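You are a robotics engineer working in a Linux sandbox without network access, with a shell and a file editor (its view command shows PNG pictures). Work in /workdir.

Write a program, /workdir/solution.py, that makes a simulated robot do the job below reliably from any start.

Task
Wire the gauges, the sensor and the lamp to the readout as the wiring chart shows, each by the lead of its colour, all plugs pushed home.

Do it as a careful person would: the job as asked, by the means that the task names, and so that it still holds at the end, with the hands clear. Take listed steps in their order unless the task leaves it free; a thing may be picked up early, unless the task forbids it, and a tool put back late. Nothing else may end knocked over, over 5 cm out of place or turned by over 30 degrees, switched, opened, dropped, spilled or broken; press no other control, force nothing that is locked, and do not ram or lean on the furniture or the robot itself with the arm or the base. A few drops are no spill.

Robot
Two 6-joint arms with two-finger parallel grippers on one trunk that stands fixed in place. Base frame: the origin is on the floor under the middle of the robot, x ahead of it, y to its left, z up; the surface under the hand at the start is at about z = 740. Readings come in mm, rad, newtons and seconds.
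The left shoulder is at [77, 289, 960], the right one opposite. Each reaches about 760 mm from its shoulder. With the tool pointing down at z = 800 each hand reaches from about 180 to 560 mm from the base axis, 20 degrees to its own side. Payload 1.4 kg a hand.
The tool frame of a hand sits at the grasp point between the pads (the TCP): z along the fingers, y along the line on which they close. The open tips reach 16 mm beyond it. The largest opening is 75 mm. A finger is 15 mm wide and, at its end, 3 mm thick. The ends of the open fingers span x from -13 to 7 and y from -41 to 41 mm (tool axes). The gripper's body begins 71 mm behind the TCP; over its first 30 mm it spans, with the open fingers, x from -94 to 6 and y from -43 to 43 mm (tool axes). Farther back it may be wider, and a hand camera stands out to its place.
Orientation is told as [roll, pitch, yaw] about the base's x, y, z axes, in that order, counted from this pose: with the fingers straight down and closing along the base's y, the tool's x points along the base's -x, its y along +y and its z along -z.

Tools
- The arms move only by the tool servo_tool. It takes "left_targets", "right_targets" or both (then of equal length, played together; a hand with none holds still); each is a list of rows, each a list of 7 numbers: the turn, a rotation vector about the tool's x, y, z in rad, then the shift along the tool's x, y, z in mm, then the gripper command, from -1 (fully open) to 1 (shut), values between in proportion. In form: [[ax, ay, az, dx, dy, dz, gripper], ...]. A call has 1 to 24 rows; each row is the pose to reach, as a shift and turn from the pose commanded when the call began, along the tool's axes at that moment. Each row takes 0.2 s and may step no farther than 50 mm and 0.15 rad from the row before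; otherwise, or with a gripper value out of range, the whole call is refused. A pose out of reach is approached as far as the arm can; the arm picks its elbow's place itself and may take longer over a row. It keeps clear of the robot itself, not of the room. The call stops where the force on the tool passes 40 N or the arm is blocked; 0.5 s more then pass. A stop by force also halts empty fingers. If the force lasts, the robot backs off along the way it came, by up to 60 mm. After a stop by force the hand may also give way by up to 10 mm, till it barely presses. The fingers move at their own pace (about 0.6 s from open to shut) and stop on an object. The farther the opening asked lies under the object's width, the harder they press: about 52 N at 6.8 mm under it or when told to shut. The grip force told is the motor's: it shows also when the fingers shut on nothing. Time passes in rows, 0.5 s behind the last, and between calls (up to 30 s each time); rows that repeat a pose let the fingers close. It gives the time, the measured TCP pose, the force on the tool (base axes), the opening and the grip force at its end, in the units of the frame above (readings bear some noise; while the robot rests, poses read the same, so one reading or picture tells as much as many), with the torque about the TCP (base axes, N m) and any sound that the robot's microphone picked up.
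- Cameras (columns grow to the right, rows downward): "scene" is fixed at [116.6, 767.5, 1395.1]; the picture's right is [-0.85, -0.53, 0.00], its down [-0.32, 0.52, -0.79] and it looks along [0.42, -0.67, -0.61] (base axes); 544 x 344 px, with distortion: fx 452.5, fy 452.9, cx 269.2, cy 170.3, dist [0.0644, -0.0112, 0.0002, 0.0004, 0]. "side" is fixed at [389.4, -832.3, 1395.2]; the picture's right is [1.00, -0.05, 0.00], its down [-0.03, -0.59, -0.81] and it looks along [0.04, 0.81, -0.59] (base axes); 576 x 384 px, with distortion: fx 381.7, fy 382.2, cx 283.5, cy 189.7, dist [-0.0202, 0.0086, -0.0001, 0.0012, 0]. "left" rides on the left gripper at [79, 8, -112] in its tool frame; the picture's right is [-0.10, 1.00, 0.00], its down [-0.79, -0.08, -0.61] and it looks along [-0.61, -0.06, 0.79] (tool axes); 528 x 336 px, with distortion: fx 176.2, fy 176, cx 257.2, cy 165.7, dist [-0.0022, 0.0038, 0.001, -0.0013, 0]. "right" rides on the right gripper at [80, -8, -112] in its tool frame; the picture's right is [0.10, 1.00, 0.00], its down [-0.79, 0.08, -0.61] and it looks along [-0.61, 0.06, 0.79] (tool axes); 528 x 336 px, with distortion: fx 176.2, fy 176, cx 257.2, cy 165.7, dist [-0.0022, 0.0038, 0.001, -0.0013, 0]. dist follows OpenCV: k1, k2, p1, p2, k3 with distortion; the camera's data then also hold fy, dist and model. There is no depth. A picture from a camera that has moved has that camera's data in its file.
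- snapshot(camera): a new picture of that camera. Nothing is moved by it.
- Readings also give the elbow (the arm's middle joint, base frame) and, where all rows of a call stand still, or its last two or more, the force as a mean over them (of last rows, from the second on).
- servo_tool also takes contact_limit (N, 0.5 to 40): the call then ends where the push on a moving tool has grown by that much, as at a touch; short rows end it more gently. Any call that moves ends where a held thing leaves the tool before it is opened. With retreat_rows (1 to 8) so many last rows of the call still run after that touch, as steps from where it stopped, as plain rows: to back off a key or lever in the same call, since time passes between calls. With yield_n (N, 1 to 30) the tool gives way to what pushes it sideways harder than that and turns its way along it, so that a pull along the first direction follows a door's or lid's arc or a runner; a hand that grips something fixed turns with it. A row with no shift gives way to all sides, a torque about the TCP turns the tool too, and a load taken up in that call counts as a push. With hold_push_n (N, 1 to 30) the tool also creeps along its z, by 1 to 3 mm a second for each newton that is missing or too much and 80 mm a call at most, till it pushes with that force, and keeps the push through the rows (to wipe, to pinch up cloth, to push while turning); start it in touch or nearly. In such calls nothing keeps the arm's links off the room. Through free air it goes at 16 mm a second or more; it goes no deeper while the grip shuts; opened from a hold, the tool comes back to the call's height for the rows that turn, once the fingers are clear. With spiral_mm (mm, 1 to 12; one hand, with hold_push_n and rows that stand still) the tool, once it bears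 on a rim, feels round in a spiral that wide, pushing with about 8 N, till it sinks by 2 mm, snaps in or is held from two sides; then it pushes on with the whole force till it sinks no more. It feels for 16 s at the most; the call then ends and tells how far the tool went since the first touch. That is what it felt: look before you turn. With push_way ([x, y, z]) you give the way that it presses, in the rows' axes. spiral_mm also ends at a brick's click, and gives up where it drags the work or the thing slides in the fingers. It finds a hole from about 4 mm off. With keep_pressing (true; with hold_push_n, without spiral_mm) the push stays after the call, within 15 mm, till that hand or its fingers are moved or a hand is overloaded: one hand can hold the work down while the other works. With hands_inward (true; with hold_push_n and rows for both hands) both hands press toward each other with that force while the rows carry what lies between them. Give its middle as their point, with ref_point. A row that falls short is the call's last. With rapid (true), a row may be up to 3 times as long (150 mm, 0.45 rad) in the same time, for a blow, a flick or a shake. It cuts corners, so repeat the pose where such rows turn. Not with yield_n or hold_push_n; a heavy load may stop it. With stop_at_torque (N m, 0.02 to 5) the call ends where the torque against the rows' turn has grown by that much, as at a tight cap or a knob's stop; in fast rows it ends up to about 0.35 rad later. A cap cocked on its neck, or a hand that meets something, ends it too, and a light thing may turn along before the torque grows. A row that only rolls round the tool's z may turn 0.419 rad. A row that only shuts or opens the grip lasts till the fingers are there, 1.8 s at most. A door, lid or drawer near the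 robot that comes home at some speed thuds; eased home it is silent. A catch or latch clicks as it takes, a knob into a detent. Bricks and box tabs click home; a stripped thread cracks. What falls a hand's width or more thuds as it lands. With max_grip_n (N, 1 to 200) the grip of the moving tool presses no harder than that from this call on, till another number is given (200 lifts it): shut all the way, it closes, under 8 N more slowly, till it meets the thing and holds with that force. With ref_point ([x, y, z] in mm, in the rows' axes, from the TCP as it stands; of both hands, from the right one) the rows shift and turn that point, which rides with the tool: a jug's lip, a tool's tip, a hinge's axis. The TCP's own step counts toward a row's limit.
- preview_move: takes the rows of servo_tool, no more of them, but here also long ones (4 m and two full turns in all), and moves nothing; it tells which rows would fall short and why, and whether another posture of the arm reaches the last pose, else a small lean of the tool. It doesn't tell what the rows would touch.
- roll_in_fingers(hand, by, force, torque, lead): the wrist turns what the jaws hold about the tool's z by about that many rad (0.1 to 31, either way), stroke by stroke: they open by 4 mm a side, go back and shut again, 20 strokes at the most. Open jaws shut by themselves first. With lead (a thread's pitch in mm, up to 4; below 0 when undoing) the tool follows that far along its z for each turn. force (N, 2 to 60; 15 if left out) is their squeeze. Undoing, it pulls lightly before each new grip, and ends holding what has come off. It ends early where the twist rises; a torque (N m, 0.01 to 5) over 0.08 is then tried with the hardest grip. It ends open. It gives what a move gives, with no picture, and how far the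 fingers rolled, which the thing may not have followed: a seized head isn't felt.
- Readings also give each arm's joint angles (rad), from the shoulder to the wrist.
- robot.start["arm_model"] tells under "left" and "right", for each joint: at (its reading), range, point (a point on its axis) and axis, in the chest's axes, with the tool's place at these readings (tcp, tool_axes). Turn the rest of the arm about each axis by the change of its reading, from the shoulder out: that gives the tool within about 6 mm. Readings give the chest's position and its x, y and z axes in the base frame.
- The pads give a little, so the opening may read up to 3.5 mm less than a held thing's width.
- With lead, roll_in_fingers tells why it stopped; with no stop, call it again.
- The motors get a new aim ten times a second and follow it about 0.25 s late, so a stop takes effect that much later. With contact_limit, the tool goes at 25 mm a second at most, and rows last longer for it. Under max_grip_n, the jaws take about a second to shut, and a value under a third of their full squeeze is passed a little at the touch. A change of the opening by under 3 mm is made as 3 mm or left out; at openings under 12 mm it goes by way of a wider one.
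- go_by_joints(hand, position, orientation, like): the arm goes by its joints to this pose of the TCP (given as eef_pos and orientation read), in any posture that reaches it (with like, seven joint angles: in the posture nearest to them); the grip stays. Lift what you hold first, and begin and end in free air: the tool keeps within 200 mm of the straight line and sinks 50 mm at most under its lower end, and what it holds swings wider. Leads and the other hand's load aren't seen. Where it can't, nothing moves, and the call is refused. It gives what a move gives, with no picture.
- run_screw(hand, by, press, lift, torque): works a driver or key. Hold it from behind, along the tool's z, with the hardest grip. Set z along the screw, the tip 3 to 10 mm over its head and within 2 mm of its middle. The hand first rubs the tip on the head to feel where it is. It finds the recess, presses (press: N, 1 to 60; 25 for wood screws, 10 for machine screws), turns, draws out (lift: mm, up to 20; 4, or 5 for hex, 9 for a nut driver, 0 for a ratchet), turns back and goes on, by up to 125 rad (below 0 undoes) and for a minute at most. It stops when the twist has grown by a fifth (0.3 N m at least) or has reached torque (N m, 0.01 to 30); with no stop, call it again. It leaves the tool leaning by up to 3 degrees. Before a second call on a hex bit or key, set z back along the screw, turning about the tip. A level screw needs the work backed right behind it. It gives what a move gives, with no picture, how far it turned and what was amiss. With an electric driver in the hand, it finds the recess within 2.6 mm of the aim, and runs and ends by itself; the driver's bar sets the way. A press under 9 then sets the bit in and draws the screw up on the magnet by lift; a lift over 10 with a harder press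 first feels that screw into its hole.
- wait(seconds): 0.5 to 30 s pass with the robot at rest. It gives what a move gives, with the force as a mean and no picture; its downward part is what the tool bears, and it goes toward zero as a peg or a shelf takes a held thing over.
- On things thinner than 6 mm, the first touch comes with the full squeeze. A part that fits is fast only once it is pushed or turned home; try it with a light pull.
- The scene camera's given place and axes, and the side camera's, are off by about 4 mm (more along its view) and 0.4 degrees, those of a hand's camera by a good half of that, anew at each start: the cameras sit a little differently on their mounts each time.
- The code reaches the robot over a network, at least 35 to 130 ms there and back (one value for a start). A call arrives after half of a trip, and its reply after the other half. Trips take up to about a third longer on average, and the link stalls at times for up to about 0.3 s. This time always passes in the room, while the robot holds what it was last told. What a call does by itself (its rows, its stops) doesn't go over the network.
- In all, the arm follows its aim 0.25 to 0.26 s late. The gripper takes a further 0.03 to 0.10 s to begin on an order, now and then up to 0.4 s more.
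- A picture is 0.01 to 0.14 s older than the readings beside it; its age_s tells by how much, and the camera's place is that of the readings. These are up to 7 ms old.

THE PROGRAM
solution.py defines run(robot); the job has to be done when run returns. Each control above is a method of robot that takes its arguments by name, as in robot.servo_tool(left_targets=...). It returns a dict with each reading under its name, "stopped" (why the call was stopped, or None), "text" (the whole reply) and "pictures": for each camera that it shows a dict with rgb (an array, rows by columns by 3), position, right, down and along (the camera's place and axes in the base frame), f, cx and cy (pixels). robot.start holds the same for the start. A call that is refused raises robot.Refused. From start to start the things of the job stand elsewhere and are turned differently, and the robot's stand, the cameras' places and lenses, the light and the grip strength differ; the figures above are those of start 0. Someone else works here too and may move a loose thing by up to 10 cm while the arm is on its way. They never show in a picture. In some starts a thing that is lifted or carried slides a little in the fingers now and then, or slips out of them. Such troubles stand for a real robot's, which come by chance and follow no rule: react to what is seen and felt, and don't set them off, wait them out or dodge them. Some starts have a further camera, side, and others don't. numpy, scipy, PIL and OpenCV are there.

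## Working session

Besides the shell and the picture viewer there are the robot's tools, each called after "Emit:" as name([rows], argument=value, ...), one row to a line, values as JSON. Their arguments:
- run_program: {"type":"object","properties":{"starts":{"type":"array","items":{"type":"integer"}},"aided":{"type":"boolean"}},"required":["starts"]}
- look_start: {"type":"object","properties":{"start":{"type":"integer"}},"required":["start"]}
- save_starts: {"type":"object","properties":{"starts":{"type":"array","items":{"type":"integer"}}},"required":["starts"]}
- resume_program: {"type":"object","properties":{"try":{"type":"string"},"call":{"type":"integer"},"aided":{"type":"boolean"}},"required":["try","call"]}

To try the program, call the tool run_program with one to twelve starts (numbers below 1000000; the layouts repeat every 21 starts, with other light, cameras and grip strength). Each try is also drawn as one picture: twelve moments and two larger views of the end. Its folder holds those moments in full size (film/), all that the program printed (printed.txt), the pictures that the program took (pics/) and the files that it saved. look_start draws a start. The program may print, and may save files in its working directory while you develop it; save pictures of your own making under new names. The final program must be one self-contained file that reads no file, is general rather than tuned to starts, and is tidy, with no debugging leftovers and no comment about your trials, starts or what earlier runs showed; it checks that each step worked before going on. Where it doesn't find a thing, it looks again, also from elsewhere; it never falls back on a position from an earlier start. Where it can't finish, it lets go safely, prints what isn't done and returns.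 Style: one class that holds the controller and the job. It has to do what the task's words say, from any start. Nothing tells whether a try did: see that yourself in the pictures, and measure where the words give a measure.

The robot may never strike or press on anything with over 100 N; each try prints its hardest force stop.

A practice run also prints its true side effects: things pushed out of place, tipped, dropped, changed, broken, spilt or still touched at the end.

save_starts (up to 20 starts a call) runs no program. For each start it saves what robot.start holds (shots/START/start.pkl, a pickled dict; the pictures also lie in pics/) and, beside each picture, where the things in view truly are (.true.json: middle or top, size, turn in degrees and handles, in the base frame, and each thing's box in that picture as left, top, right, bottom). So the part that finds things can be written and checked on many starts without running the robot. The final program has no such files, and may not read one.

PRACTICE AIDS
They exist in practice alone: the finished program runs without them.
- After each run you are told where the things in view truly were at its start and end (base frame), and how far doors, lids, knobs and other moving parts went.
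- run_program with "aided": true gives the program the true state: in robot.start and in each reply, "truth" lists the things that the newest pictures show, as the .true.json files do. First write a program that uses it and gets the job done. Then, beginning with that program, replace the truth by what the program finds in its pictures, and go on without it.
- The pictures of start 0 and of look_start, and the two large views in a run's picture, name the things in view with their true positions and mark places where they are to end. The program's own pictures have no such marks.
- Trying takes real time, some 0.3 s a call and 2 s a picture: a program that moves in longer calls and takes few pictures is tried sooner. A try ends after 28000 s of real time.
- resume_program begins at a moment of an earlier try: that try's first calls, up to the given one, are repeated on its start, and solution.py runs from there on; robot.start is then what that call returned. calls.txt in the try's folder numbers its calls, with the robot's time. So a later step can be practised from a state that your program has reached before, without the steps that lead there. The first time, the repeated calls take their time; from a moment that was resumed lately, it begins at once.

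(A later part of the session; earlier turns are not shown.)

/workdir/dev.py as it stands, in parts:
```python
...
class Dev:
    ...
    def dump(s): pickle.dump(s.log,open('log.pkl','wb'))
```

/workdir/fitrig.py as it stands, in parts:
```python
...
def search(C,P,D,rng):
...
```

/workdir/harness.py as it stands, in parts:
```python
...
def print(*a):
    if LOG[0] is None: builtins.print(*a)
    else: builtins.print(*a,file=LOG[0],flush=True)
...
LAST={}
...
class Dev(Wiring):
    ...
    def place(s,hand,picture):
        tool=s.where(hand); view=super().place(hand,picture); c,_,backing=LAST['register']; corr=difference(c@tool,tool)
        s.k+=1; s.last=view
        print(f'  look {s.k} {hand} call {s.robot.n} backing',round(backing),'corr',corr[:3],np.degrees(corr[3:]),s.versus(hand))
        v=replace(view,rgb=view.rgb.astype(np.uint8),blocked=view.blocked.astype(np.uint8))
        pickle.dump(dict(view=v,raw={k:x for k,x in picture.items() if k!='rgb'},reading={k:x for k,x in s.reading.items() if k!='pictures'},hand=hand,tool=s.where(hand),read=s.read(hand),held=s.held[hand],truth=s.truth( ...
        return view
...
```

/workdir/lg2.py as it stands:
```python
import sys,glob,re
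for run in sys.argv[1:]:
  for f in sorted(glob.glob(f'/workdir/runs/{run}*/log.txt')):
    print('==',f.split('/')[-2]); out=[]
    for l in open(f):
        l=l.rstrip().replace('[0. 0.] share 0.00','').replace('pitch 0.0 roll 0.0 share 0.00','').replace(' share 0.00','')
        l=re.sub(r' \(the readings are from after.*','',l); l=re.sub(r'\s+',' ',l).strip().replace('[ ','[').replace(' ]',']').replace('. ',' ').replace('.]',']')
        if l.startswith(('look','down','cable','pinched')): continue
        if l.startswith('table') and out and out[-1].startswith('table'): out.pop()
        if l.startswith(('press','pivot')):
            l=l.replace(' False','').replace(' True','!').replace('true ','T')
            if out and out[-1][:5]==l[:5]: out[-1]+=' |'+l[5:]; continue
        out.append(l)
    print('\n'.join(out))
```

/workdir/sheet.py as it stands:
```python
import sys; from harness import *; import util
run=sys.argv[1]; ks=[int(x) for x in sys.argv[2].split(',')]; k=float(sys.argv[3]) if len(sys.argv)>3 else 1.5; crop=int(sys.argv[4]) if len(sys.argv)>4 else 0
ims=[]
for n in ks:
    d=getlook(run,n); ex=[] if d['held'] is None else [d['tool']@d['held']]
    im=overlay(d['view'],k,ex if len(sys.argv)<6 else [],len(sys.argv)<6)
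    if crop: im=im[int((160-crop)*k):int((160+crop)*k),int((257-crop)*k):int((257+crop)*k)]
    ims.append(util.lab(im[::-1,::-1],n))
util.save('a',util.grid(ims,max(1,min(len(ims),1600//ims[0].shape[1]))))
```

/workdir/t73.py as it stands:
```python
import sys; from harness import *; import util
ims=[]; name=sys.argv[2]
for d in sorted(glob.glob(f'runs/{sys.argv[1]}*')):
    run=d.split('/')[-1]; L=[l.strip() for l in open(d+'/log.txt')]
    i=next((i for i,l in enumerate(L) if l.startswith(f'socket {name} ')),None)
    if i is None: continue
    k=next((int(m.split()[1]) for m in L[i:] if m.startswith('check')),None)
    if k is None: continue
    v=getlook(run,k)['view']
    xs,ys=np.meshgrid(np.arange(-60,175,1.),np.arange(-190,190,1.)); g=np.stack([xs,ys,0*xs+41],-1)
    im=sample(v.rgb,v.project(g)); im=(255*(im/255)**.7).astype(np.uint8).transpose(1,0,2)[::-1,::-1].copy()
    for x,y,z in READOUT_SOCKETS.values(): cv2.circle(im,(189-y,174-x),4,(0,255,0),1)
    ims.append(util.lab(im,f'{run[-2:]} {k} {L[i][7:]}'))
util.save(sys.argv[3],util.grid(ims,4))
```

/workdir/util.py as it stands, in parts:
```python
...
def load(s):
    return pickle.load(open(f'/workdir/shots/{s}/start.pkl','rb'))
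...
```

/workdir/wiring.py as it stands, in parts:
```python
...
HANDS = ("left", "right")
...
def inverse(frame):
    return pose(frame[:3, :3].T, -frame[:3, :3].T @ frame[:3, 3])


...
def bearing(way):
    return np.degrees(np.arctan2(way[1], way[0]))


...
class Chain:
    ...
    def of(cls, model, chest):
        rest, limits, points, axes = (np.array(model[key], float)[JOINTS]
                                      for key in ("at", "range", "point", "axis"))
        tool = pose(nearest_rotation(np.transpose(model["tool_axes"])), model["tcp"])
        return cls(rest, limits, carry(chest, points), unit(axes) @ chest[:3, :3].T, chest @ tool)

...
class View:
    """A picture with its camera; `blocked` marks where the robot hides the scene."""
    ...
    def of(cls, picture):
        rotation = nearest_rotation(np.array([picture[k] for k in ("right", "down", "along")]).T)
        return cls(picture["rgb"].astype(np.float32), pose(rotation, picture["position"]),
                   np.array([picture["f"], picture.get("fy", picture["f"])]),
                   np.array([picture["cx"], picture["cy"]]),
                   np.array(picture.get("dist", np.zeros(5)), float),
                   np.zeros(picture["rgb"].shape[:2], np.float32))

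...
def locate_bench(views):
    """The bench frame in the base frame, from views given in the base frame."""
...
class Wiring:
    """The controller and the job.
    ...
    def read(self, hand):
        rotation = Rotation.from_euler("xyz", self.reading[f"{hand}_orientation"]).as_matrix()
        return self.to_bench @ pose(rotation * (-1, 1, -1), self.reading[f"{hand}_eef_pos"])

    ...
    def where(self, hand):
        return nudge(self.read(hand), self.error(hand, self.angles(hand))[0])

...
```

```bash
cd /workdir; f(){ python lg2.py 039_start$1 | grep -vE "^(check|grip|MARK|WATCH|SOUND.*snap|landing)" | awk "/$2/,/$3/" | cut -c1-$4; }; f 81 "DONE 3" "DONE heig" 420; echo; f 66 "DONE sensor" "DONE TRIG" 200; echo;  f 72 "DONE ring" "DONE 1" 420
```

```text
DONE 3 t 138.1
survey 19 0.97 [59 169] h-99; 0.97 [-25 178] h-99;
PICK [-25 178] h-99 (40, 0) t 143.9
closed roll -1 pitch -1 bend 43
held 23 True w 14.9 [-3.9 16.6] a-51 T-e [-0.3 -21.1 -18.2] tilt 90/89
socket height gauge heading -0 lean 0
press 6 [1.6 9.6 1.2] F [-2 -0 -9] T[0 28 -19] 88
lined True [-3.1 15.7] a-51 T-e [0.5 17.7 -20.1] tilt 88/89
press 6 [-0.6 0 1.7] F [4 0 -5] T[-1 18 -17] 89 | 10 [-0.3 -1.5 3] F [11 -0 -3] T[-1 18 -15] 89 | 14 [-0.1 -1.3 5.3] F [15 1 -3] T[0 18 -12] 90 | 18 [1.4 -1 7.1] F [9 2 -13] T[0 18 -11] 89 | 22 [1.5 -0.5 10.3] F [19 1 -9] T[-1 18 -7] 89
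press 26 [2.1 -0.5 12.2] F [19 0 -12]! T[-1 18 -5] 89
STOP 151 stopped in row 1 (left hand): the arm was blocked; the commanded pose is now the measured one
press 20 [-2 -1 14.9] F [6 -1 3] T[-1 18 -5] 88 | 6 [-0.8 0 14.4] F [-0 -0 -9] T[-1 18 -5] 88 | 0 [-1.8 -1.1 15.2] F [-2 -0 -2] T[-1 18 -5] 88 | -2 [-2.3 -0.7 15.2] F [6 -1 4] T[-1 18 -6] 88 | -5 [-2.8 -1.2 15.5] F [5 1 5] T[-1 18 -6] 88 | -10 [-1.5 -0.2 14.6] F [1 -0 8] T[-1 18 -7] 88 | -14 [-1.7 -1.8 13.6] F [-2 0 9] T[-1 18 -8] 88 | -18 [1.6 -0.6 6.2] F [-11 -0 5] T[-1 18 -14] 87
SOUND 159 heard: pop
press -22 [32 0.9 -58.6] F [-19 -0 -3] T[23 20 -77] 78
STOP 160 stopped in row 4 (left hand): the force on the tool passed its limit at 40 N
socket height gauge heading -0 lean 0
press 6 [1 8.9 -0] F [-1 1 -7] T[0 27 -19] 88
lined True [-3.3 15.6] a-55 T-e [0.8 18.7 -19.9] tilt 88/89
press 6 [0.5 1.3 7.5] F [2 -0 -4] T[0 18 -12] 89 | 10 [0.7 0.8 8.5] F [8 0 -6] T[0 18 -10] 89 | 14 [1.3 1 9] F [6 0 -12] T[0 18 -9] 89
press 18 [2.2 0.7 12.5] F [10 1 -12]! T[0 18 -5] 90 | 20 [2.2 1.5 12.4] F [12 0 -14] T[0 18 -5] 89 | 6 [0.1 1.6 14.1] F [4 -1 -4] T[0 18 -5] 89 | 0 [-0.3 1.2 15.1] F [2 -1 -1] T[0 18 -5] 89
DONE height gauge t 257.8

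DONE sensor t 388.0
survey 45 0.83 [82 -344] h-48;
PICK [82 -344] h-48 (47, 0) t 392.4
closed roll -4 pitch 13 bend 46
held 49 True w 15.2 [-4 18.2] a-42 T-e [0.8 -1.7 -12.5] tilt 73/76
socket TRIG heading -90 lean 0
press 6 [-3.2 6 12.5] F [-5 -1 -11] T[-7 4 1] 3
lined False [-3.3 18.6] a-41 T-e [-2.6 -3.7 -9.4] tilt 3/0
socket TRIG heading -90 lean 0
press 6 [-3.1 8 12.5] F [-5 0 -11] T[-7 5 1] 2
lined False [-3.3 18.6] a-41 T-e [-3.4 -3 -9.8] tilt 2/0
Trying again: the black plug did not go home.
REST [120 -370] h-46
survey 57 0.81 [111 -348] h-36;
PICK [111 -348] h-36 (47, 0) t 469.6
closed roll 0 pitch 13 bend 59
held 61 True w 15.2 [-0.5 9.4] a-32 T-e [-0.9 -3.1 0.8] tilt 59/77
REST [95 -295] h-53
survey 63 0.86 [82 -281] h12;
PICK [82 -281] h12 (47, 0) t 501.6
closed roll -34 pitch 2 bend 81
held 67 True w 15.2 [-2.1 19.4] a-42 T-e [0.3 1.2 -7] tilt 90/89
socket TRIG heading -90 lean 0
press 6 [-1.8 7.5 5.4] F [-1 -1 -7] T[-4 5 1] 0
lined True [1.1 14.9] a-42 T-e [-0.5 -3.6 2.8] tilt 0/0
press 6 [0.6 -0.1 2.6] F [-0 1 -7] T[0 -3 4] 1 | 10 [1.2 -0.3 4.8] F [1 -1 -10] T[0 -3 6] 1
press 14 [0 0.2 9.1] F [-1 -0 -14]! T[0 -3 11] 1 | 20 [2.5 -1.2 9.2] F [-1 0 -21] T[0 -3 11] 0 | 6 [1.3 -0.7 9.4] F [-2 -1 -9] T[0 -3 11] 1 | 0 [1.9 -0.5 8.6] F [-4 -1 -4] T[0 -3 11] 1
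DONE TRIG t 567.6

DONE ring gauge t 547.1
survey 62 0.94 [92 -279] h-51;
PICK [92 -279] h-51 (47, 0) t 551.7
closed roll 4 pitch 9 bend 3
held 66 True w 15.2 [-4.7 17.5] a-43 T-e [-0.1 0.4 -2.1] tilt 79/81
socket 1 heading 160 lean 0
press 6 [0.1 9 4.1] F [-3 -1 -8] T[-0 8 1] 1
lined True [-2.2 14.1] a-42 T-e [0.8 -1 3.3] tilt 0/0
press 6 [0.9 -0 -0] F [-4 -2 -8] T[0 -2 1] 1 | 6 [3.7 0.6 -0.4] F [-2 -0 -7] T[4 -0 1] 1 | 6 [-2.7 0.9 4.5] F [0 -2 -6] T[-0 0 6] 1 | 10 [-3.3 0.8 8.7] F [1 1 -8] T[-0 0 10] 0 | 14 [-2.6 0.7 10.9] F [3 0 -12] T[-0 0 12] 1
press 18 [-1.6 1 12] F [-0 1 -19]! T[-0 0 13] 1 | 20 [-0.7 1.3 11.9] F [-1 1 -21] T[-0 0 13] 1 | 6 [-1.4 1.4 10.9] F [-0 3 -9] T[-0 0 12] 1 | 0 [-1.6 0.9 9.8] F [1 1 -1] T[-1 0 12] 1 | -2 [-3.1 0.6 10] F [0 4 0] T[-0 0 12] 0 | -5 [-2.4 1.1 5.8] F [1 2 3] T[-0 0 8] 1
SOUND 479 heard: pop
press -10 [9.3 -5.5 -19.4] F [1 2 0] T[10 -6 -17] 7
SWEEP (0, 50)
press 6 [0.8 0.7 3.8] F [0 0 -5] T[3 -1 6] 1 | 10 [-0.1 0.3 8.7] F [1 1 -9] T[3 -1 10] 1 | 14 [1 0.2 9.9] F [-1 1 -13] T[3 -1 11] 1 | 18 [1.7 0.6 11.2] F [1 1 -18] T[3 -1 12] 1
REACH 493
press 22 [-1.9 1.7 16.4] F [-0 -1 -21] T[3 0 13] 3
REACH 494
press 26 [-1.7 1.8 16.3] F [-0 -1 -22] T[3 0 13] 3
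REACH 495
press 30 [-1.7 1.8 16.3] F [1 -0 -21] T[2 0 13] 3
REACH 496
press 6 [-1.7 1.8 16.3] F [-0 -1 -21] T[2 0 13] 3 | -5 [-0.4 2.4 16.6] F [-1 -0 -15] T[3 -1 13] 1 | -10 [-0.5 1.6 16] F [-3 -3 -11] T[3 -1 13] 1 | -14 [-0.5 2.1 16.1] F [-1 1 -8] T[3 -1 12] 1 | -18 [0 2.1 15] F [-2 2 -4] T[3 -1 12] 1 | -22 [0 2.8 15] F [-3 3 -1] T[3 -1 11] 1 | -26 [0.7 2.5 14.6] F [-4 1 -1] T[3 -1 10] 1 | -30 [20.2 -1.8 -8.2] F [1 -1 1] T[21 -3 -11] 7
SWEEP (36, 6)
REACH 507
press 6 [-1.7 4 0.9] F [-5 2 -14] T[-2 2 1] 1 | 6 [2.6 -0.4 -0.2] F [-1 -2 -8] T[3 -2 1] 1 | 6 [-2.2 0.7 -0.7] F [-1 -4 -8] T[-2 -0 1] 1 | 6 [1.2 0.1 8.6] F [-0 3 -7] T[2 -2 9] 1 | 10 [1.6 -0.2 9.8] F [-2 2 -11] T[2 -2 11] 0
press 14 [1.8 0.1 14] F [-2 1 -14]! T[2 -2 15] 0 | 20 [3 0.2 14.4] F [-3 1 -23] T[2 -2 15] 0 | 6 [2.3 0.2 14.6] F [-4 3 -10] T[2 -2 15] 1 | 0 [2.6 0 13] F [-3 1 -4] T[2 -2 15] 1
DONE 1 t 709.2
```

```bash
cd /workdir; python t73.py 039 1 a
```

```text
(no output)
```

View /workdir/v/a.png

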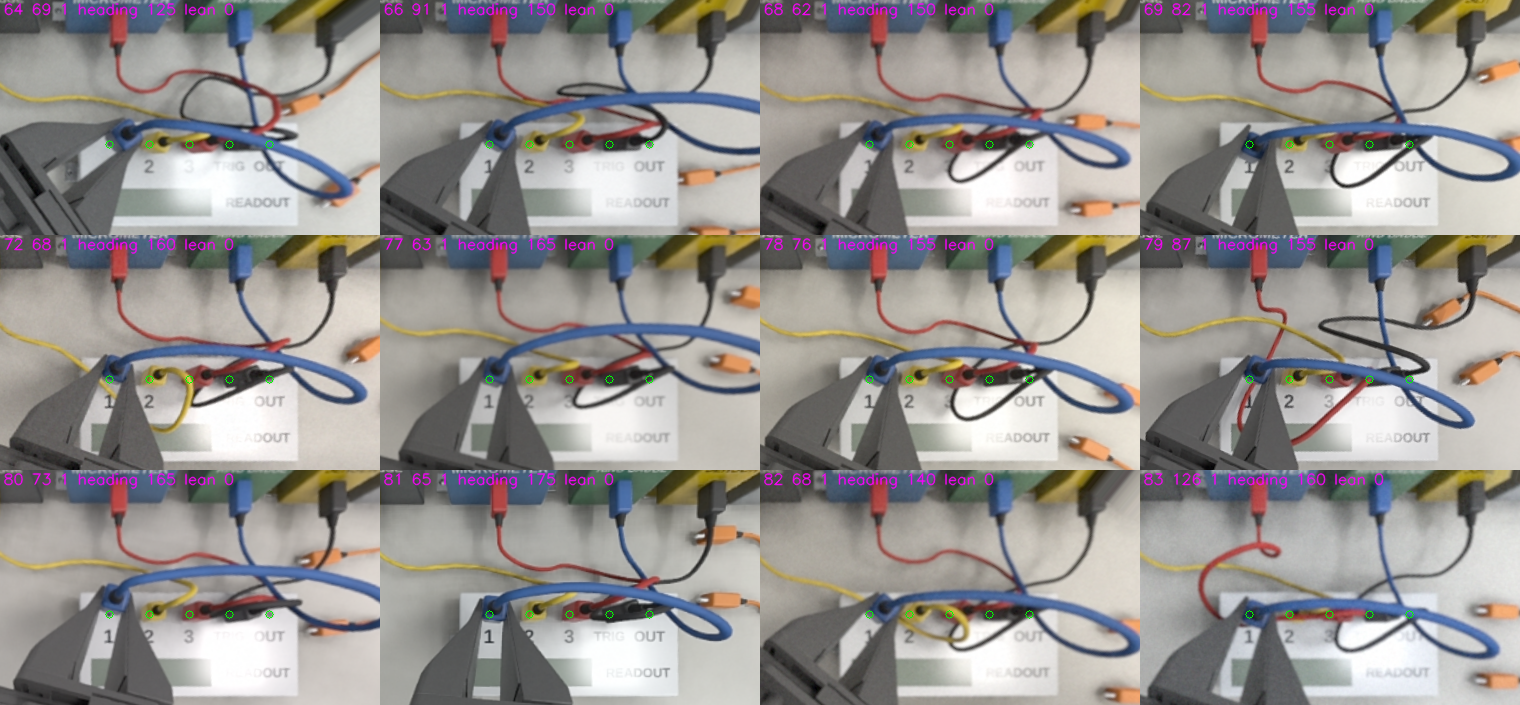

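```bash
cd /workdir; cat src/10_vision.py src/40_run.py build.sh
```

```text
# ---------------------------------------------------------------- vision

@dataclass
class View:
    """A picture with its camera; `blocked` marks where the robot hides the scene."""

    rgb: np.ndarray
    frame: np.ndarray
    focal: np.ndarray
    centre: np.ndarray
    lens: np.ndarray
    blocked: np.ndarray

    @classmethod
    def of(cls, picture):
        rotation = nearest_rotation(np.array([picture[k] for k in ("right", "down", "along")]).T)
        return cls(picture["rgb"].astype(np.float32), pose(rotation, picture["position"]),
                   np.array([picture["f"], picture.get("fy", picture["f"])]),
                   np.array([picture["cx"], picture["cy"]]),
                   np.array(picture.get("dist", np.zeros(5)), float),
                   np.zeros(picture["rgb"].shape[:2], np.float32))

    @property
    def eye(self):
        return self.frame[:3, 3]

    def moved(self, correction):
        return replace(self, frame=correction @ self.frame)

    def project(self, points):
        local = (np.asarray(points, float) - self.eye) @ self.frame[:3, :3]
        depth = np.maximum(local[..., 2], 1.0)
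        x, y = local[..., 0] / depth, local[..., 1] / depth
        k1, k2, p1, p2, k3 = self.lens
        r = np.minimum(x * x + y * y, 3.5)
        gain = 1 + r * (k1 + r * (k2 + r * k3))
        return self.centre + self.focal * np.stack(
            [x * gain + 2 * p1 * x * y + p2 * (r + 2 * x * x),
             y * gain + 2 * p2 * x * y + p1 * (r + 2 * y * y)], -1)

    def rays(self, pixels):
        normal = (np.asarray(pixels, float).reshape(-1, 1, 2) - self.centre) / self.focal
        normal = cv2.undistortPoints(normal, np.eye(3), self.lens).reshape(-1, 2)
        return unit(np.c_[normal, np.ones(len(normal))] @ self.frame[:3, :3].T)

    def sees(self, pixels):
        return sample(self.blocked, pixels, outside=1.0) < 0.01

    def cover(self, points):
        """Mark the picture where the hull of these points is."""
        pixels = np.clip(self.project(points), -9999, 9999).round().astype(np.int32)
        cv2.fillConvexPoly(self.blocked, cv2.convexHull(pixels), 1)

    def block(self, spheres):
        """Mark the picture where these spheres are."""
        around = np.linspace(0, 2 * np.pi, 12, endpoint=False)[:, None]
        for *middle, radius in spheres:
            way = middle - self.eye
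            distance = np.linalg.norm(way)
            if way @ self.frame[:3, 2] >= 1.2 * radius:
                a = unit(np.cross(way, self.frame[:3, 1]))
                rim = np.cos(around) * a + np.sin(around) * np.cross(way / distance, a)
                self.cover(middle + rim * radius / np.sqrt(1 - (radius / distance) ** 2))


def sample(image, pixels, outside=None, method=cv2.INTER_LINEAR):
    """The image's values at pixels of any shape; beyond its border `outside`, or the border's."""
    shape = pixels.shape[:-1]
    flat = np.clip(pixels, -9999, 9999).reshape(-1, 2).astype(np.float32)
    count = len(flat)
    flat = np.vstack([flat, np.zeros((1024 - count % 1024, 2), np.float32)]).reshape(-1, 1024, 2)
    border = cv2.BORDER_REPLICATE if outside is None else cv2.BORDER_CONSTANT
    values = cv2.remap(image, flat, None, method, borderMode=border, borderValue=outside or 0)
    return values.reshape((-1,) + image.shape[2:])[:count].reshape(shape + image.shape[2:])


def ramp(values, low, high):
    return np.clip((values - low) / (high - low), 0, 1)


def likeness(rgb, colour):
    """For each pixel, from 0 to 1, how much it has this colour."""
    hue, saturation, value = np.moveaxis(cv2.cvtColor(rgb / 255, cv2.COLOR_RGB2HSV), -1, 0)
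    if colour == "black":
        around = cv2.morphologyEx(cv2.blur(value, (3, 3)), cv2.MORPH_CLOSE, np.ones((41, 41)))
        value = value / (around + 0.02)
        return ramp(value, 0.7, 0.3) * ramp(saturation * value, 0.2, 0.1)
    off = np.abs((hue - HUES[colour] + 180) % 360 - 180)
    width = 25 if colour in ("blue", "green") else 12
    return ramp(off, width + 2, width - 4) * ramp(saturation, 0.22, 0.52) * ramp(value, 0.08, 0.16)


def image_normals(view, points, ways):
    pixels = view.project(points)
    along = unit(view.project(points + 0.5 * ways) - pixels)
    return pixels, along, np.stack([-along[..., 1], along[..., 0]], -1)


def find_edges(view, points, ways, reach):
    """Search across each projected edge for the picture's; gives pixels, normals, strength."""
    pixels, along, normal = image_normals(view, points, ways)
    steps = np.arange(-reach - 1, reach + 1.01, 0.25)
    grid = (pixels[:, None, None] + normal[:, None, None] * steps[:, None, None]
            + along[:, None, None] * np.array([-1.0, 0, 1])[:, None])
    profile = sample(view.rgb, grid, method=cv2.INTER_CUBIC).mean(2)
    change = np.linalg.norm(profile[:, 6:] - profile[:, :-6], axis=2)
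    peak = change.argmax(1)
    inner = np.clip(peak, 1, change.shape[1] - 2)
    a, b, c = (change[np.arange(len(peak)), inner + k] for k in (-1, 0, 1))
    offset = steps[inner + 3] + 0.125 * (a - c) / np.minimum(a - 2 * b + c, -1e-6)
    found = pixels + normal * offset[:, None]
    clear = view.sees(found + 2 * normal) & view.sees(found - 2 * normal)
    return found, normal, np.where((peak == inner) & clear, b, 0)


def edge_evidence(view, points, ways, weights, frames, blur):
    """For each of the frames, how well the picture's edges back the edges carried by it."""
    image = cv2.GaussianBlur(view.rgb, (0, 0), blur)
    across = blur * image_normals(view, points, ways)[2]
    pixels = view.project(points @ frames[:, :3, :3].swapaxes(1, 2) + frames[:, None, :3, 3])
    change = np.linalg.norm(sample(image, pixels + across) - sample(image, pixels - across), axis=2)
    return ((np.minimum(change, 35) - 12) * view.sees(pixels)) @ weights


def fit_step(view, frame, points, found, normals, weights, scale, prior):
    """One robust step that moves `frame` (in its own axes) so that its points meet the picture's.

    The prior is the frame that was expected and the inverse of its covariance.
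    """
    pixels = view.project(carry(frame, points))
    error = ((found - pixels) * normals).sum(1)
    slope = np.stack([((view.project(carry(frame, points + step)) - pixels) * normals).sum(1) * 10
                      for step in 0.1 * np.eye(3)], 1)
    jacobian = np.c_[slope, np.cross(points, slope)]
    weights = weights / (1 + (error / scale) ** 2) ** 2
    expected, information = prior
    total = jacobian.T @ (jacobian * weights[:, None]) + information
    pull = jacobian.T @ (weights * error) + information @ twist_of(inverse(frame) @ expected)
    return frame @ screw(np.linalg.solve(total, pull)), error, total


def spread(millimetres, degrees):
    """The covariance of a pose with these standard deviations."""
    return np.diag(sizes(millimetres, degrees) ** 2)


def bench_edges(view):
    """The edges of the housings and of the display that this view can see, and their weights.

    Edges that crowd together in the picture are easily mistaken and count for little.
    """
    low, high = box_limits(HOUSINGS.values())
    parts = [box_outline((a + b) / 2, (b - a) / 2, HOUSING_ROUNDING, view.eye, 4)
             for a, b in zip(low, high)]
    x0, x1, y0, y1 = DISPLAY
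    top = HOUSINGS["readout"][4]
    long = [(x, y, top) for x in (x0, x1) for y in np.linspace(y0 + 3, y1 - 3, 28)]
    short = [(x, y, top) for y in (y0, y1) for x in np.linspace(x0 + 3, x1 - 3, 7)]
    parts.append((np.array(long + short), np.repeat(np.eye(3)[[1, 0]], [56, 14], 0), np.ones(70)))
    points, ways, outer = (np.concatenate(part) for part in zip(*parts))
    keep = ~hidden(points, view.eye, low + 1.5, high - 1.5) & view.sees(view.project(points))
    keep &= ((points - view.eye) @ view.frame[:3, 2] > 25)
    keep &= ~hidden(points, view.eye, *box_limits(FITTINGS, HOUSINGS["lamp"][4]))
    points, ways, outer = points[keep], ways[keep], outer[keep]
    pixels, along, normal = image_normals(view, points, ways)
    offsets = pixels - pixels[:, None]
    along, across = (np.abs(np.einsum("ijk,ik->ij", offsets, way)) for way in (along, normal))
    in_line = ((along < 4) & (across < 0.7)).sum(1)
    beside = ((along < 4) & (across < 4)).sum(1) > in_line
    weights = np.where(outer, 1.0, 0.3) * np.where(points[:, 2] < 3, 0.7, 1)
    weights *= np.where(beside, 0.2, 1)
    keep = np.arange(len(points)) % np.maximum(in_line // 2, 1) == 0
    return points[keep], ways[keep], weights[keep]


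def socket_frame(name):
    """At the socket's mouth, with z the way in."""
    return tool_pose(SOCKETS[name], 0, 90 if name in DEVICE_SOCKETS else 0)


def find_socket(view, name, reach):
    """The pixel of a socket's dark hole in its light ring, within `reach` pixels, or None."""
    frame = socket_frame(name)
    radius = 3.0 if name in WIDE_SOCKETS else 2.0
    around = np.linspace(0, 2 * np.pi, 12, endpoint=False)
    circle = np.c_[np.cos(around), np.sin(around), np.zeros(12)]
    hole, ring = (view.project(carry(frame, circle * r)) for r in (0.45 * radius, radius + 0.8))
    if (unit(frame[:3, 3] - view.eye) @ frame[:3, 2] < 0.3 or np.ptp(ring, axis=0).min() < 3.5
            or not view.sees(ring).all()):
        return None
    steps = np.linspace(-reach, reach, 41)
    moves = np.stack(np.meshgrid(steps, steps), -1).reshape(-1, 1, 2)
    grey = np.log(view.rgb.mean(2) + 10)
    inside, outside = (sample(grey, p + moves, method=cv2.INTER_CUBIC) for p in (hole, ring))
    score = outside.mean(1) - inside.mean(1)
    best = score.argmax()
    even = (outside[best] - inside[best].mean()).min() > 0.3 * score[best]
    if score[best] < 0.12 or not even or np.abs(moves[best]).max() > 0.93 * reach:
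        return None
    return view.project(frame[:3, 3]) + moves[best, 0]


def fit_bench(view, pivot, doubt, frame):
    """Fit the bench, first taken to have its pivot at `frame`, to the picture.

    Gives that frame, its covariance and the weight of the edges that back it.
    """
    prior = (shift(pivot), np.linalg.inv(doubt))
    points, ways, weights = bench_edges(view.moved(shift(pivot) @ inverse(frame)))
    if len(points) < 10:
        return frame, doubt, 0
    for reach in (4, 3, 3, 2.5, 2, 1.5, 1.5, 1.5):
        now = view.moved(shift(pivot) @ inverse(frame))
        found, normals, strength = find_edges(now, points, ways, reach)
        if reach in (4, 2):
            zoom = {name: max(1, 0.8 * view.focal[0] / np.linalg.norm(spot - now.eye))
                    for name, spot in SOCKETS.items()}
            holes = {name: find_socket(now, name, reach * zoom[name]) for name in SOCKETS}
            holes = {name: pixel for name, pixel in holes.items() if pixel is not None}
        spots = np.reshape([SOCKETS[name] for name in holes], (-1, 3)).repeat(2, 0)
        pixels = np.reshape(list(holes.values()), (-1, 2)).repeat(2, 0)
        across = np.reshape([np.eye(2) / zoom[name] for name in holes], (-1, 2))
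        trust = np.r_[weights * ramp(strength, 8, 30), np.full(len(spots), 6.0)]
        frame, error, total = fit_step(
            view, frame, np.vstack([points, spots]) - pivot, np.vstack([found, pixels]),
            np.vstack([normals, across]), 2 * trust, reach / 2, prior)
    return frame, np.linalg.inv(total), trust @ np.exp(-(error / 0.7) ** 2)


def register(view, pivot, doubt):
    """Correct a view's pose by the bench that it shows.

    The view may be off by a shift and a turn about the pivot, of the covariance `doubt`.
    Gives the correction, its covariance and the weight of the edges that back it.
    """
    points, ways, weights = bench_edges(view)
    if len(points) < 10:
        return np.eye(4), doubt, 0
    root, dice = np.linalg.cholesky(doubt), np.random.default_rng(0)
    best, start = (-np.inf, None), np.zeros(6)
    for _ in range(REGISTER_TRIES):
        frame, covariance, backing = fit_bench(view, pivot, doubt, shift(pivot) @ screw(root @ start))
        strain = np.linalg.solve(root, twist_of(shift(-pivot) @ frame))
        if backing - 0.5 * strain @ strain > best[0]:
            best = (backing - 0.5 * strain @ strain, (shift(pivot) @ inverse(frame), covariance, backing))
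        start = np.zeros(6)
        for width, blur in ((1.3, 3.0), (0.5, 2.0), (0.2, 1.2)):
            draws = start + width * dice.standard_normal((500, 6))
            twists = draws @ root.T
            frames = np.tile(shift(pivot), (len(draws), 1, 1))
            frames[:, :3, :3] = Rotation.from_rotvec(twists[:, 3:]).as_matrix()
            frames[:, :3, 3] += twists[:, :3]
            score = edge_evidence(view, points[::2], ways[::2], 2 * weights[::2],
                                  frames @ shift(-pivot), blur)
            start = draws[np.argmax(score - 4 * (draws ** 2).sum(1))]
    return best[1]


def locate_bench(views):
    """The bench frame in the base frame, from views given in the base frame."""
    marks = {"blue": "micrometer", "green": "ring gauge", "yellow": "sensor"}
    grid = np.stack(np.meshgrid(np.arange(200, 520, 5.0), np.arange(-260, 260, 5.0),
                                [TABLE_HEIGHT], indexing="ij"), -1).reshape(-1, 3)
    score = np.zeros(len(grid))
    for view in views:
        for colour, name in marks.items():
            x0, x1, y0, y1, top = HOUSINGS[name]
            spots = [(x, y, z) for y in np.linspace(y0 + 6, y1 - 6, 4)
                     for x, z in ((x0, 8), (x0, 30), (x0 + 6, top), (x0 + 25, top), (x1 - 5, top))]
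            image = cv2.GaussianBlur(likeness(view.rgb, colour), (0, 0), 1.5)
            score += sample(image, view.project(grid[:, None] + spots), outside=0.0).mean(1)
    rough = shift(grid[score.argmax()])
    steps = np.arange(-36, 37, 3.0)
    frames = np.array([shift(x, y, 0) @ turn([0, 0, np.radians(angle)])
                       for x in steps for y in steps for angle in range(-6, 7, 2)])
    score = np.zeros(len(frames))
    for view in views:
        view = view.moved(inverse(rough))
        points, ways, weights = bench_edges(view)
        if len(points):
            score += edge_evidence(view, points[::2], ways[::2], weights[::2], frames, 1.5)
    return rough @ frames[score.argmax()]




def run(robot):
    Wiring(robot).wire()
#!/bin/sh
cd /workdir; cat src/*.py > wiring.py
```

```bash
cd /workdir; ls shots | wc -l; ls runs/*/start.pkl | wc -l; for d in runs/03[789]*; do echo -n "$(grep -m3 '^  look' $d/log.txt | awk '{printf "%s ", $7}')| "; done; echo; cat > t81.py <<'E'
from harness import *
O=pickle.load(open('O.pkl','rb')); seen=set(); E=[]
for f in sorted(glob.glob('shots/*/start.pkl'))+sorted(glob.glob('runs/*/start.pkl')):
    n=int(re.findall(r'(\d+)(?:_\w+)?/start.pkl',f)[0])
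    if n in seen: continue
    st=pickle.load(open(f,'rb'))
    if st['t']>0: continue
    seen.add(n); P=st['pictures']; out=[]
    for cams in (['scene'],['scene','side']):
        if cams[-1] not in P: continue
        B=locate_bench([View.of(P[c]) for c in cams]); out.append((*(B[:2,3]-O[n%21][:2]).round().tolist(),round(bearing(B[:2,0]))))
    E.append((n,out))
print(len(E),sum(len(o)==1 for n,o in E),'without side')
for n,o in sorted(E,key=lambda e:-max(np.hypot(*x[:2]) for x in e[1]))[:14]: print(n,n%21,o)
E
python t81.py
```

```text
40
72
116 187 277 | 140 73 235 | 124 99 259 | 137 84 262 | 158 88 266 | 139 138 265 | 131 117 265 | 266 238 278 | 144 144 269 | 252 255 272 | 228 143 276 | 98 163 270 | 145 125 248 | 141 177 238 | 136 204 264 | 117 77 206 | 145 147 269 | 164 72 268 | 149 238 278 | 131 123 269 | 121 258 260 | 227 198 284 | 141 115 270 | 116 76 260 | 115 125 266 | 133 73 242 | 113 76 241 | 155 87 261 | 221 233 261 | 133 224 267 | 125 91 275 | 119 80 266 | 214 104 283 | 147 121 264 | 218 170 269 | 128 201 219 | 
40 0 without side
39 18 [(-20.0, 25.0, 0), (-18.0, 24.0, 0)]
23 2 [(-13.0, -20.0, 0), (-6.0, -8.0, 0)]
11 11 [(2.0, -19.0, 0), (0.0, -13.0, 0)]
31 10 [(-16.0, -7.0, 0), (-7.0, 4.0, 0)]
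16 16 [(1.0, 10.0, -2), (-1.0, 17.0, -2)]
28 7 [(-9.0, 13.0, 0), (-5.0, 13.0, 0)]
17 17 [(10.0, -9.0, 0), (6.0, -8.0, 0)]
27 6 [(-11.0, -7.0, 0), (-8.0, -4.0, 0)]
36 15 [(8.0, 5.0, 0), (10.0, 8.0, 0)]
3 3 [(2.0, 12.0, 0), (2.0, 0.0, 0)]
32 11 [(-2.0, -3.0, 0), (-4.0, -11.0, 0)]
34 13 [(4.0, 11.0, 0), (1.0, 4.0, 0)]
4 4 [(10.0, 4.0, 0), (5.0, 2.0, 0)]
37 16 [(-4.0, 9.0, 0), (-3.0, 10.0, 0)]
```

```bash
cd /workdir; python - <<'E'
import pickle,numpy as np
O=pickle.load(open('O.pkl','rb')); print(type(O))
T=[(352,30),(352,-120),(352,-120),(402,-70),(352,-70),(402,-70),(402,-20),(352,-20),(352,-20),(302,30),(352,-70),(302,-20),(352,80),(402,-70),(352,30),(402,-20),(402,-20),(352,80),(352,80),(302,-120),(352,30)]
for k,t in enumerate(T): O[k]=np.array([*t,*np.ravel(O[k])[2:]],float)
pickle.dump(O,open('O.pkl','wb'))
E
sed -i "s#re.findall(r'(\\\\d+)(?:_\\\\w+)?/start.pkl',f)#re.findall(r'(?:start|shots/)(\\\\d+)',f)#" t81.py; grep findall t81.py; python t81.py
```

```text
<class 'dict'>
    n=int(re.findall(r'(?:start|shots/)(\d+)',f)[0])
64 0 without side
23 2 [(-13.0, -20.0, 0), (-6.0, -8.0, 0)]
18 18 [(16.0, -14.0, 0), (14.0, -12.0, 0)]
81 18 [(20.0, -2.0, 2), (1.0, 0.0, 0)]
31 10 [(-16.0, -7.0, 0), (-7.0, 4.0, 0)]
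78 15 [(14.0, -9.0, 0), (3.0, -2.0, 0)]
55 13 [(3.0, 15.0, 0), (4.0, 10.0, 0)]
35 14 [(-5.0, 12.0, 0), (-8.0, 13.0, 0)]
82 19 [(2.0, 13.0, 0), (3.0, 14.0, 0)]
7 7 [(-3.0, -12.0, 0), (-4.0, -13.0, 0)]
49 7 [(6.0, 12.0, 0), (-6.0, -4.0, 0)]
54 12 [(1.0, 13.0, 0), (2.0, 12.0, 0)]
3 3 [(5.0, 12.0, 0), (5.0, 0.0, 0)]
28 7 [(-10.0, 7.0, 0), (-6.0, 7.0, 0)]
72 9 [(10.0, 7.0, 0), (5.0, 8.0, 0)]
```

Emit:
save_starts(starts=[1001,2002,3003,4004,5005,6006,7007,8008,9009,10010,11011,12012,13013,14014,15015,16016,17017,18018,19019,20020])

```text
shots/1001: start.pkl, pics/000_scene.true.json, pics/000_right.true.json, pics/000_left.true.json, pics/000_side.true.json
shots/2002: start.pkl, pics/000_scene.true.json, pics/000_right.true.json, pics/000_left.true.json, pics/000_side.true.json
shots/3003: start.pkl, pics/000_scene.true.json, pics/000_right.true.json, pics/000_left.true.json, pics/000_side.true.json
shots/4004: start.pkl, pics/000_scene.true.json, pics/000_right.true.json, pics/000_left.true.json, pics/000_side.true.json
shots/5005: start.pkl, pics/000_scene.true.json, pics/000_right.true.json, pics/000_left.true.json, pics/000_side.true.json
shots/6006: start.pkl, pics/000_scene.true.json, pics/000_right.true.json, pics/000_left.true.json, pics/000_side.true.json
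shots/7007: start.pkl, pics/000_scene.true.json, pics/000_right.true.json, pics/000_left.true.json, pics/000_side.true.json
shots/8008: start.pkl, pics/000_scene.true.json, pics/000_right.true.json, pics/000_left.true.json, pics/000_side.true.json
shots/9009: start.pkl, pics/000_scene.true.json, pics/000_right.true.json, pics/000_left.true.json, pics/000_side.true.json
shots/10010: start.pkl, pics/000_scene.true.json, pics/000_right.true.json, pics/000_left.true.json, pics/000_side.true.json
shots/11011: start.pkl, pics/000_scene.true.json, pics/000_right.true.json, pics/000_left.true.json, pics/000_side.true.json
shots/12012: start.pkl, pics/000_scene.true.json, pics/000_right.true.json, pics/000_left.true.json, pics/000_side.true.json
shots/13013: start.pkl, pics/000_scene.true.json, pics/000_right.true.json, pics/000_left.true.json, pics/000_side.true.json
shots/14014: start.pkl, pics/000_scene.true.json, pics/000_right.true.json, pics/000_left.true.json, pics/000_side.true.json
shots/15015: start.pkl, pics/000_scene.true.json, pics/000_right.true.json, pics/000_left.true.json, pics/000_side.true.json
shots/16016: start.pkl, pics/000_scene.true.json, pics/000_right.true.json, pics/000_left.true.json, pics/000_side.true.json
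shots/17017: start.pkl, pics/000_scene.true.json, pics/000_right.true.json, pics/000_left.true.json, pics/000_side.true.json
shots/18018: start.pkl, pics/000_scene.true.json, pics/000_right.true.json, pics/000_left.true.json, pics/000_side.true.json
shots/19019: start.pkl, pics/000_scene.true.json, pics/000_right.true.json, pics/000_left.true.json, pics/000_side.true.json
shots/20020: start.pkl, pics/000_scene.true.json, pics/000_right.true.json, pics/000_left.true.json, pics/000_side.true.json
```

```bash
cd /workdir; cat > t82.py <<'E'
from harness import *
from multiprocessing import Pool
O=pickle.load(open('O.pkl','rb'))
class R: pass
def one(a):
    n,f=a; st=pickle.load(open(f,'rb')); res=[]
    for drop in (0,1):
        r=R(); r.start=dict(st); r.start['pictures']={k:v for k,v in st['pictures'].items() if not(drop and k=='side')}
        w=Wiring(r); B=inverse(w.to_bench); o=[np.hypot(*(B[:2,3]-O[n%21][:2]))]
        for h in HANDS:
            w.place(h,st['pictures'][h]); o+=[LAST['register'][2],w.where(h)]
        res.append(o)
    a,b=res
    return n,round(b[0]),[round(x) for x in (a[1],b[1],a[3],b[3])],[round(np.linalg.norm((a[k]-b[k])[:3,3]),1) for k in (2,4)]
F={}
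for f in sorted(glob.glob('shots/*/start.pkl'))+sorted(glob.glob('runs/*/start.pkl')):
    n=int(re.findall(r'(?:start|shots/)(\d+)',f)[0])
    if n not in F and pickle.load(open(f,'rb'))['t']==0: F[n]=f
with Pool(6) as p: E=p.map(one,list(F.items()))
print(len(E))
for key in (lambda e:-e[1],lambda e:-max(e[3]),lambda e:min(e[2])):
    print(*sorted(E,key=key)[:7],sep='\n'); print()
E
nproc; python t82.py
```

```text
2
84Traceback (most recent call last):
  File "/workdir/t82.py", line 22, in <module>
    print(*sorted(E,key=key)[:7],sep='\n'); print()
    ~~~~~^^^^^^^^^^^^^^^^^^^^^^^^^^^^^^^^^
TypeError: print() got an unexpected keyword argument 'sep'
```

```bash
cd /workdir; sed -i "s/^    print(\*sorted/    builtins.print(*sorted/; s/Pool(6)/Pool(2)/" t82.py; python t82.py
```

```text
84
(23, 24, [126, 114, 149, 160], [np.float64(1.4), np.float64(0.4)])
(18, 21, [162, 161, 110, 111], [np.float64(0.1), np.float64(1.1)])
(81, 20, [148, 145, 122, 129], [np.float64(0.2), np.float64(1.1)])
(8008, 18, [138, 139, 154, 148], [np.float64(1.0), np.float64(1.2)])
(31, 17, [142, 131, 142, 157], [np.float64(0.2), np.float64(0.5)])
(78, 17, [125, 120, 89, 89], [np.float64(0.5), np.float64(1.5)])
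(13013, 15, [204, 199, 235, 235], [np.float64(0.5), np.float64(0.0)])

(54, 13, [137, 137, 113, 108], [np.float64(0.2), np.float64(3.8)])
(68, 8, [134, 136, 77, 76], [np.float64(0.9), np.float64(2.7)])
(24, 9, [147, 135, 73, 69], [np.float64(0.4), np.float64(1.9)])
(55, 15, [120, 120, 76, 76], [np.float64(0.6), np.float64(1.7)])
(6006, 13, [136, 148, 119, 123], [np.float64(1.1), np.float64(1.6)])
(78, 17, [125, 120, 89, 89], [np.float64(0.5), np.float64(1.5)])
(23, 24, [126, 114, 149, 160], [np.float64(1.4), np.float64(0.4)])

(37, 4, [135, 135, 64, 64], [np.float64(0.3), np.float64(0.5)])
(24, 9, [147, 135, 73, 69], [np.float64(0.4), np.float64(1.9)])
(48, 11, [165, 160, 72, 69], [np.float64(0.1), np.float64(0.6)])
(45, 5, [115, 110, 77, 73], [np.float64(0.3), np.float64(0.5)])
(66, 7, [131, 133, 73, 73], [np.float64(0.3), np.float64(1.2)])
(55, 15, [120, 120, 76, 76], [np.float64(0.6), np.float64(1.7)])
(68, 8, [134, 136, 77, 76], [np.float64(0.9), np.float64(2.7)])
```

```bash
cd /workdir; for s in 69 78; do grep -B6 -A7 "STOP" runs/039_start$s/log.txt | cut -c1-170; echo; done; awk '{ if (length($0)>110) print FILENAME":"FNR": "length($0)}' src/*.py; python -m pyflakes wiring.py 2>&1 | head; python - <<'E'
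import re
s=open('/workdir/wiring.py').read()
for n in set(re.findall(r'^([A-Z_]+) =',s,re.M))|set(re.findall(r'def (\w+)',s))|set(re.findall(r'self\.(\w+) =',s)):
    if len(re.findall(r'\b'+n+r'\b',s))<2: print('unused',n)
E
```

```text
  PICK [  37. -280.] h-69 (46, 15) t 634.2
  look 72 right call 483 backing 67 corr [-0.7 -1.2  0.3] [ 0.2 -0.2 -0. ] 
  look 73 right call 486 backing 62 corr [ 0.1 -1.4 -0.6] [ 0.2 -0.2 -0.1] 
  look 74 right call 489 backing 78 corr [ 0.1 -0.1 -0.3] [-0.1 -0.2  0.2] 
  look 75 right call 492 backing 74 corr [0.2 0.5 0.2] [-0.  -0.2  0.1] 
  closed roll -0 pitch -0 bend -1
   STOP 493 stopped in row 1 (right hand): the force on the tool passed its limit at 40 N (the readings are from after the stop); the commanded pose is now the measured o
  grip w 17.9
  grip w 6.1
Trying again: the fingers missed the blue plug.
MARK fetch497 call 497 t 655.7 look 75
  look 76 right call 500 backing 165 corr [ 0.6 -0.2 -0.1] [-0.  -0.   0.2] 
  survey 76 0.85 [  56. -300.] h-63;
  PICK [  56. -300.] h-63 (47, 0) t 660.5

  look 85 right call 522 backing 164 corr [-0.3 -0.1  0.3] [ 0.1 -0.  -0. ] 
  survey 85 0.96 [  86. -362.] h-33;
  PICK [  86. -362.] h-33 (47, 0) t 727.5
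  look 86 right call 525 backing 40 corr [ 0.8  1.5 -0.4] [-0.  -0.1  0.1] 
  look 87 right call 528 backing 37 corr [ 0.1  0.1 -0. ] [-0.1 -0.2  0.1] 
  look 88 right call 531 backing 45 corr [ 0.5  0.5 -0.3] [ 0.1 -0.  -0.2] 
   STOP 532 stopped in row 2 (right hand): the force on the tool passed its limit at 40 N (the readings are from after the stop); the commanded pose is now the measured o
  look 89 right call 534 backing 50 corr [-0.5 -0.5 -0.6] [-0.1 -0.5 -0.2] 
  closed roll 1 pitch -1 bend 42
  grip w 15.0
  held 89 True w 15.0 [-3.7 17.6] a-43 T-e [ 0.2  3.4 -0.6] tilt 90/90
MARK OUT_held call 536 t 746.5 look 89
  socket OUT heading -90 lean 0
  look 90 right call 539 backing 262 corr [ 0.7 -0.8  0.4] [ 0.   0.1 -0.1] T-e [ 2.4  2.1 -1.8] tilt 1/0

src/00_head.py:357: 116
src/30_job.py:396: 112
src/30_job.py:397: 117
src/30_job.py:781: 113
python3.13: No module named pyflakes
```

```bash
cd /workdir; cat > t83.py <<'E'
import sys,glob,re,collections
S=collections.defaultdict(list)
for run in sys.argv[1:]:
  for f in sorted(glob.glob(f'runs/{run}*/log.txt')):
    t=open(f).read()
    for part in t.split('  PICK ')[1:]:
        part=re.split(r'MARK fetch',part)[0]
        way=re.search(r'\((-?\d+), (-?\d+)\)',part); way=(int(way[1]),int(way[2]))
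        head=re.split(r'MARK',part)[0]
        tag=''.join(c for c,k in (('S','STOP'),('m','missed'),('n','no room round'),('w','not where'),('c','cannot reach')) if k in head)
        tag+='g'*max(0,head.count('grip w')-1)
        tag+=''.join(c for c,k in (('b','sits badly'),('L','lined False'),('x','no room for'),('r','REST')) if k in part)
        S[(way[0]>42 and 'R' or way[0]>33 and 'D' or 'o',abs(way[1]))].append(tag+f[-10:-8] if tag else '')
for k in sorted(S): print(k,len(S[k]),' '.join(x for x in S[k] if x))
E
python t83.py 038 039; python sheet.py 039_start69 72,74,75,76 1.4 0
```

```text
('D', 0) 77 m46 n54 br55 n64 n79 w83
('D', 15) 18 Smg46
('D', 30) 12 br42 br66 br78 n83
('D', 45) 3 r48 r69 r82
('R', 0) 100 m44 r48 S52 xr53 n53 Lr66 r66 g66 L69 S78 Lxr83 r83 xr83 r83 Lr83 g83
('R', 15) 7 Smg69
('R', 30) 1 
('o', 0) 2 r46 r83
('o', 45) 1 r83
('o', 180) 12 n48 r48 r54 r64 n69 r69 r79 r79 r79 r79 r80 r83
```

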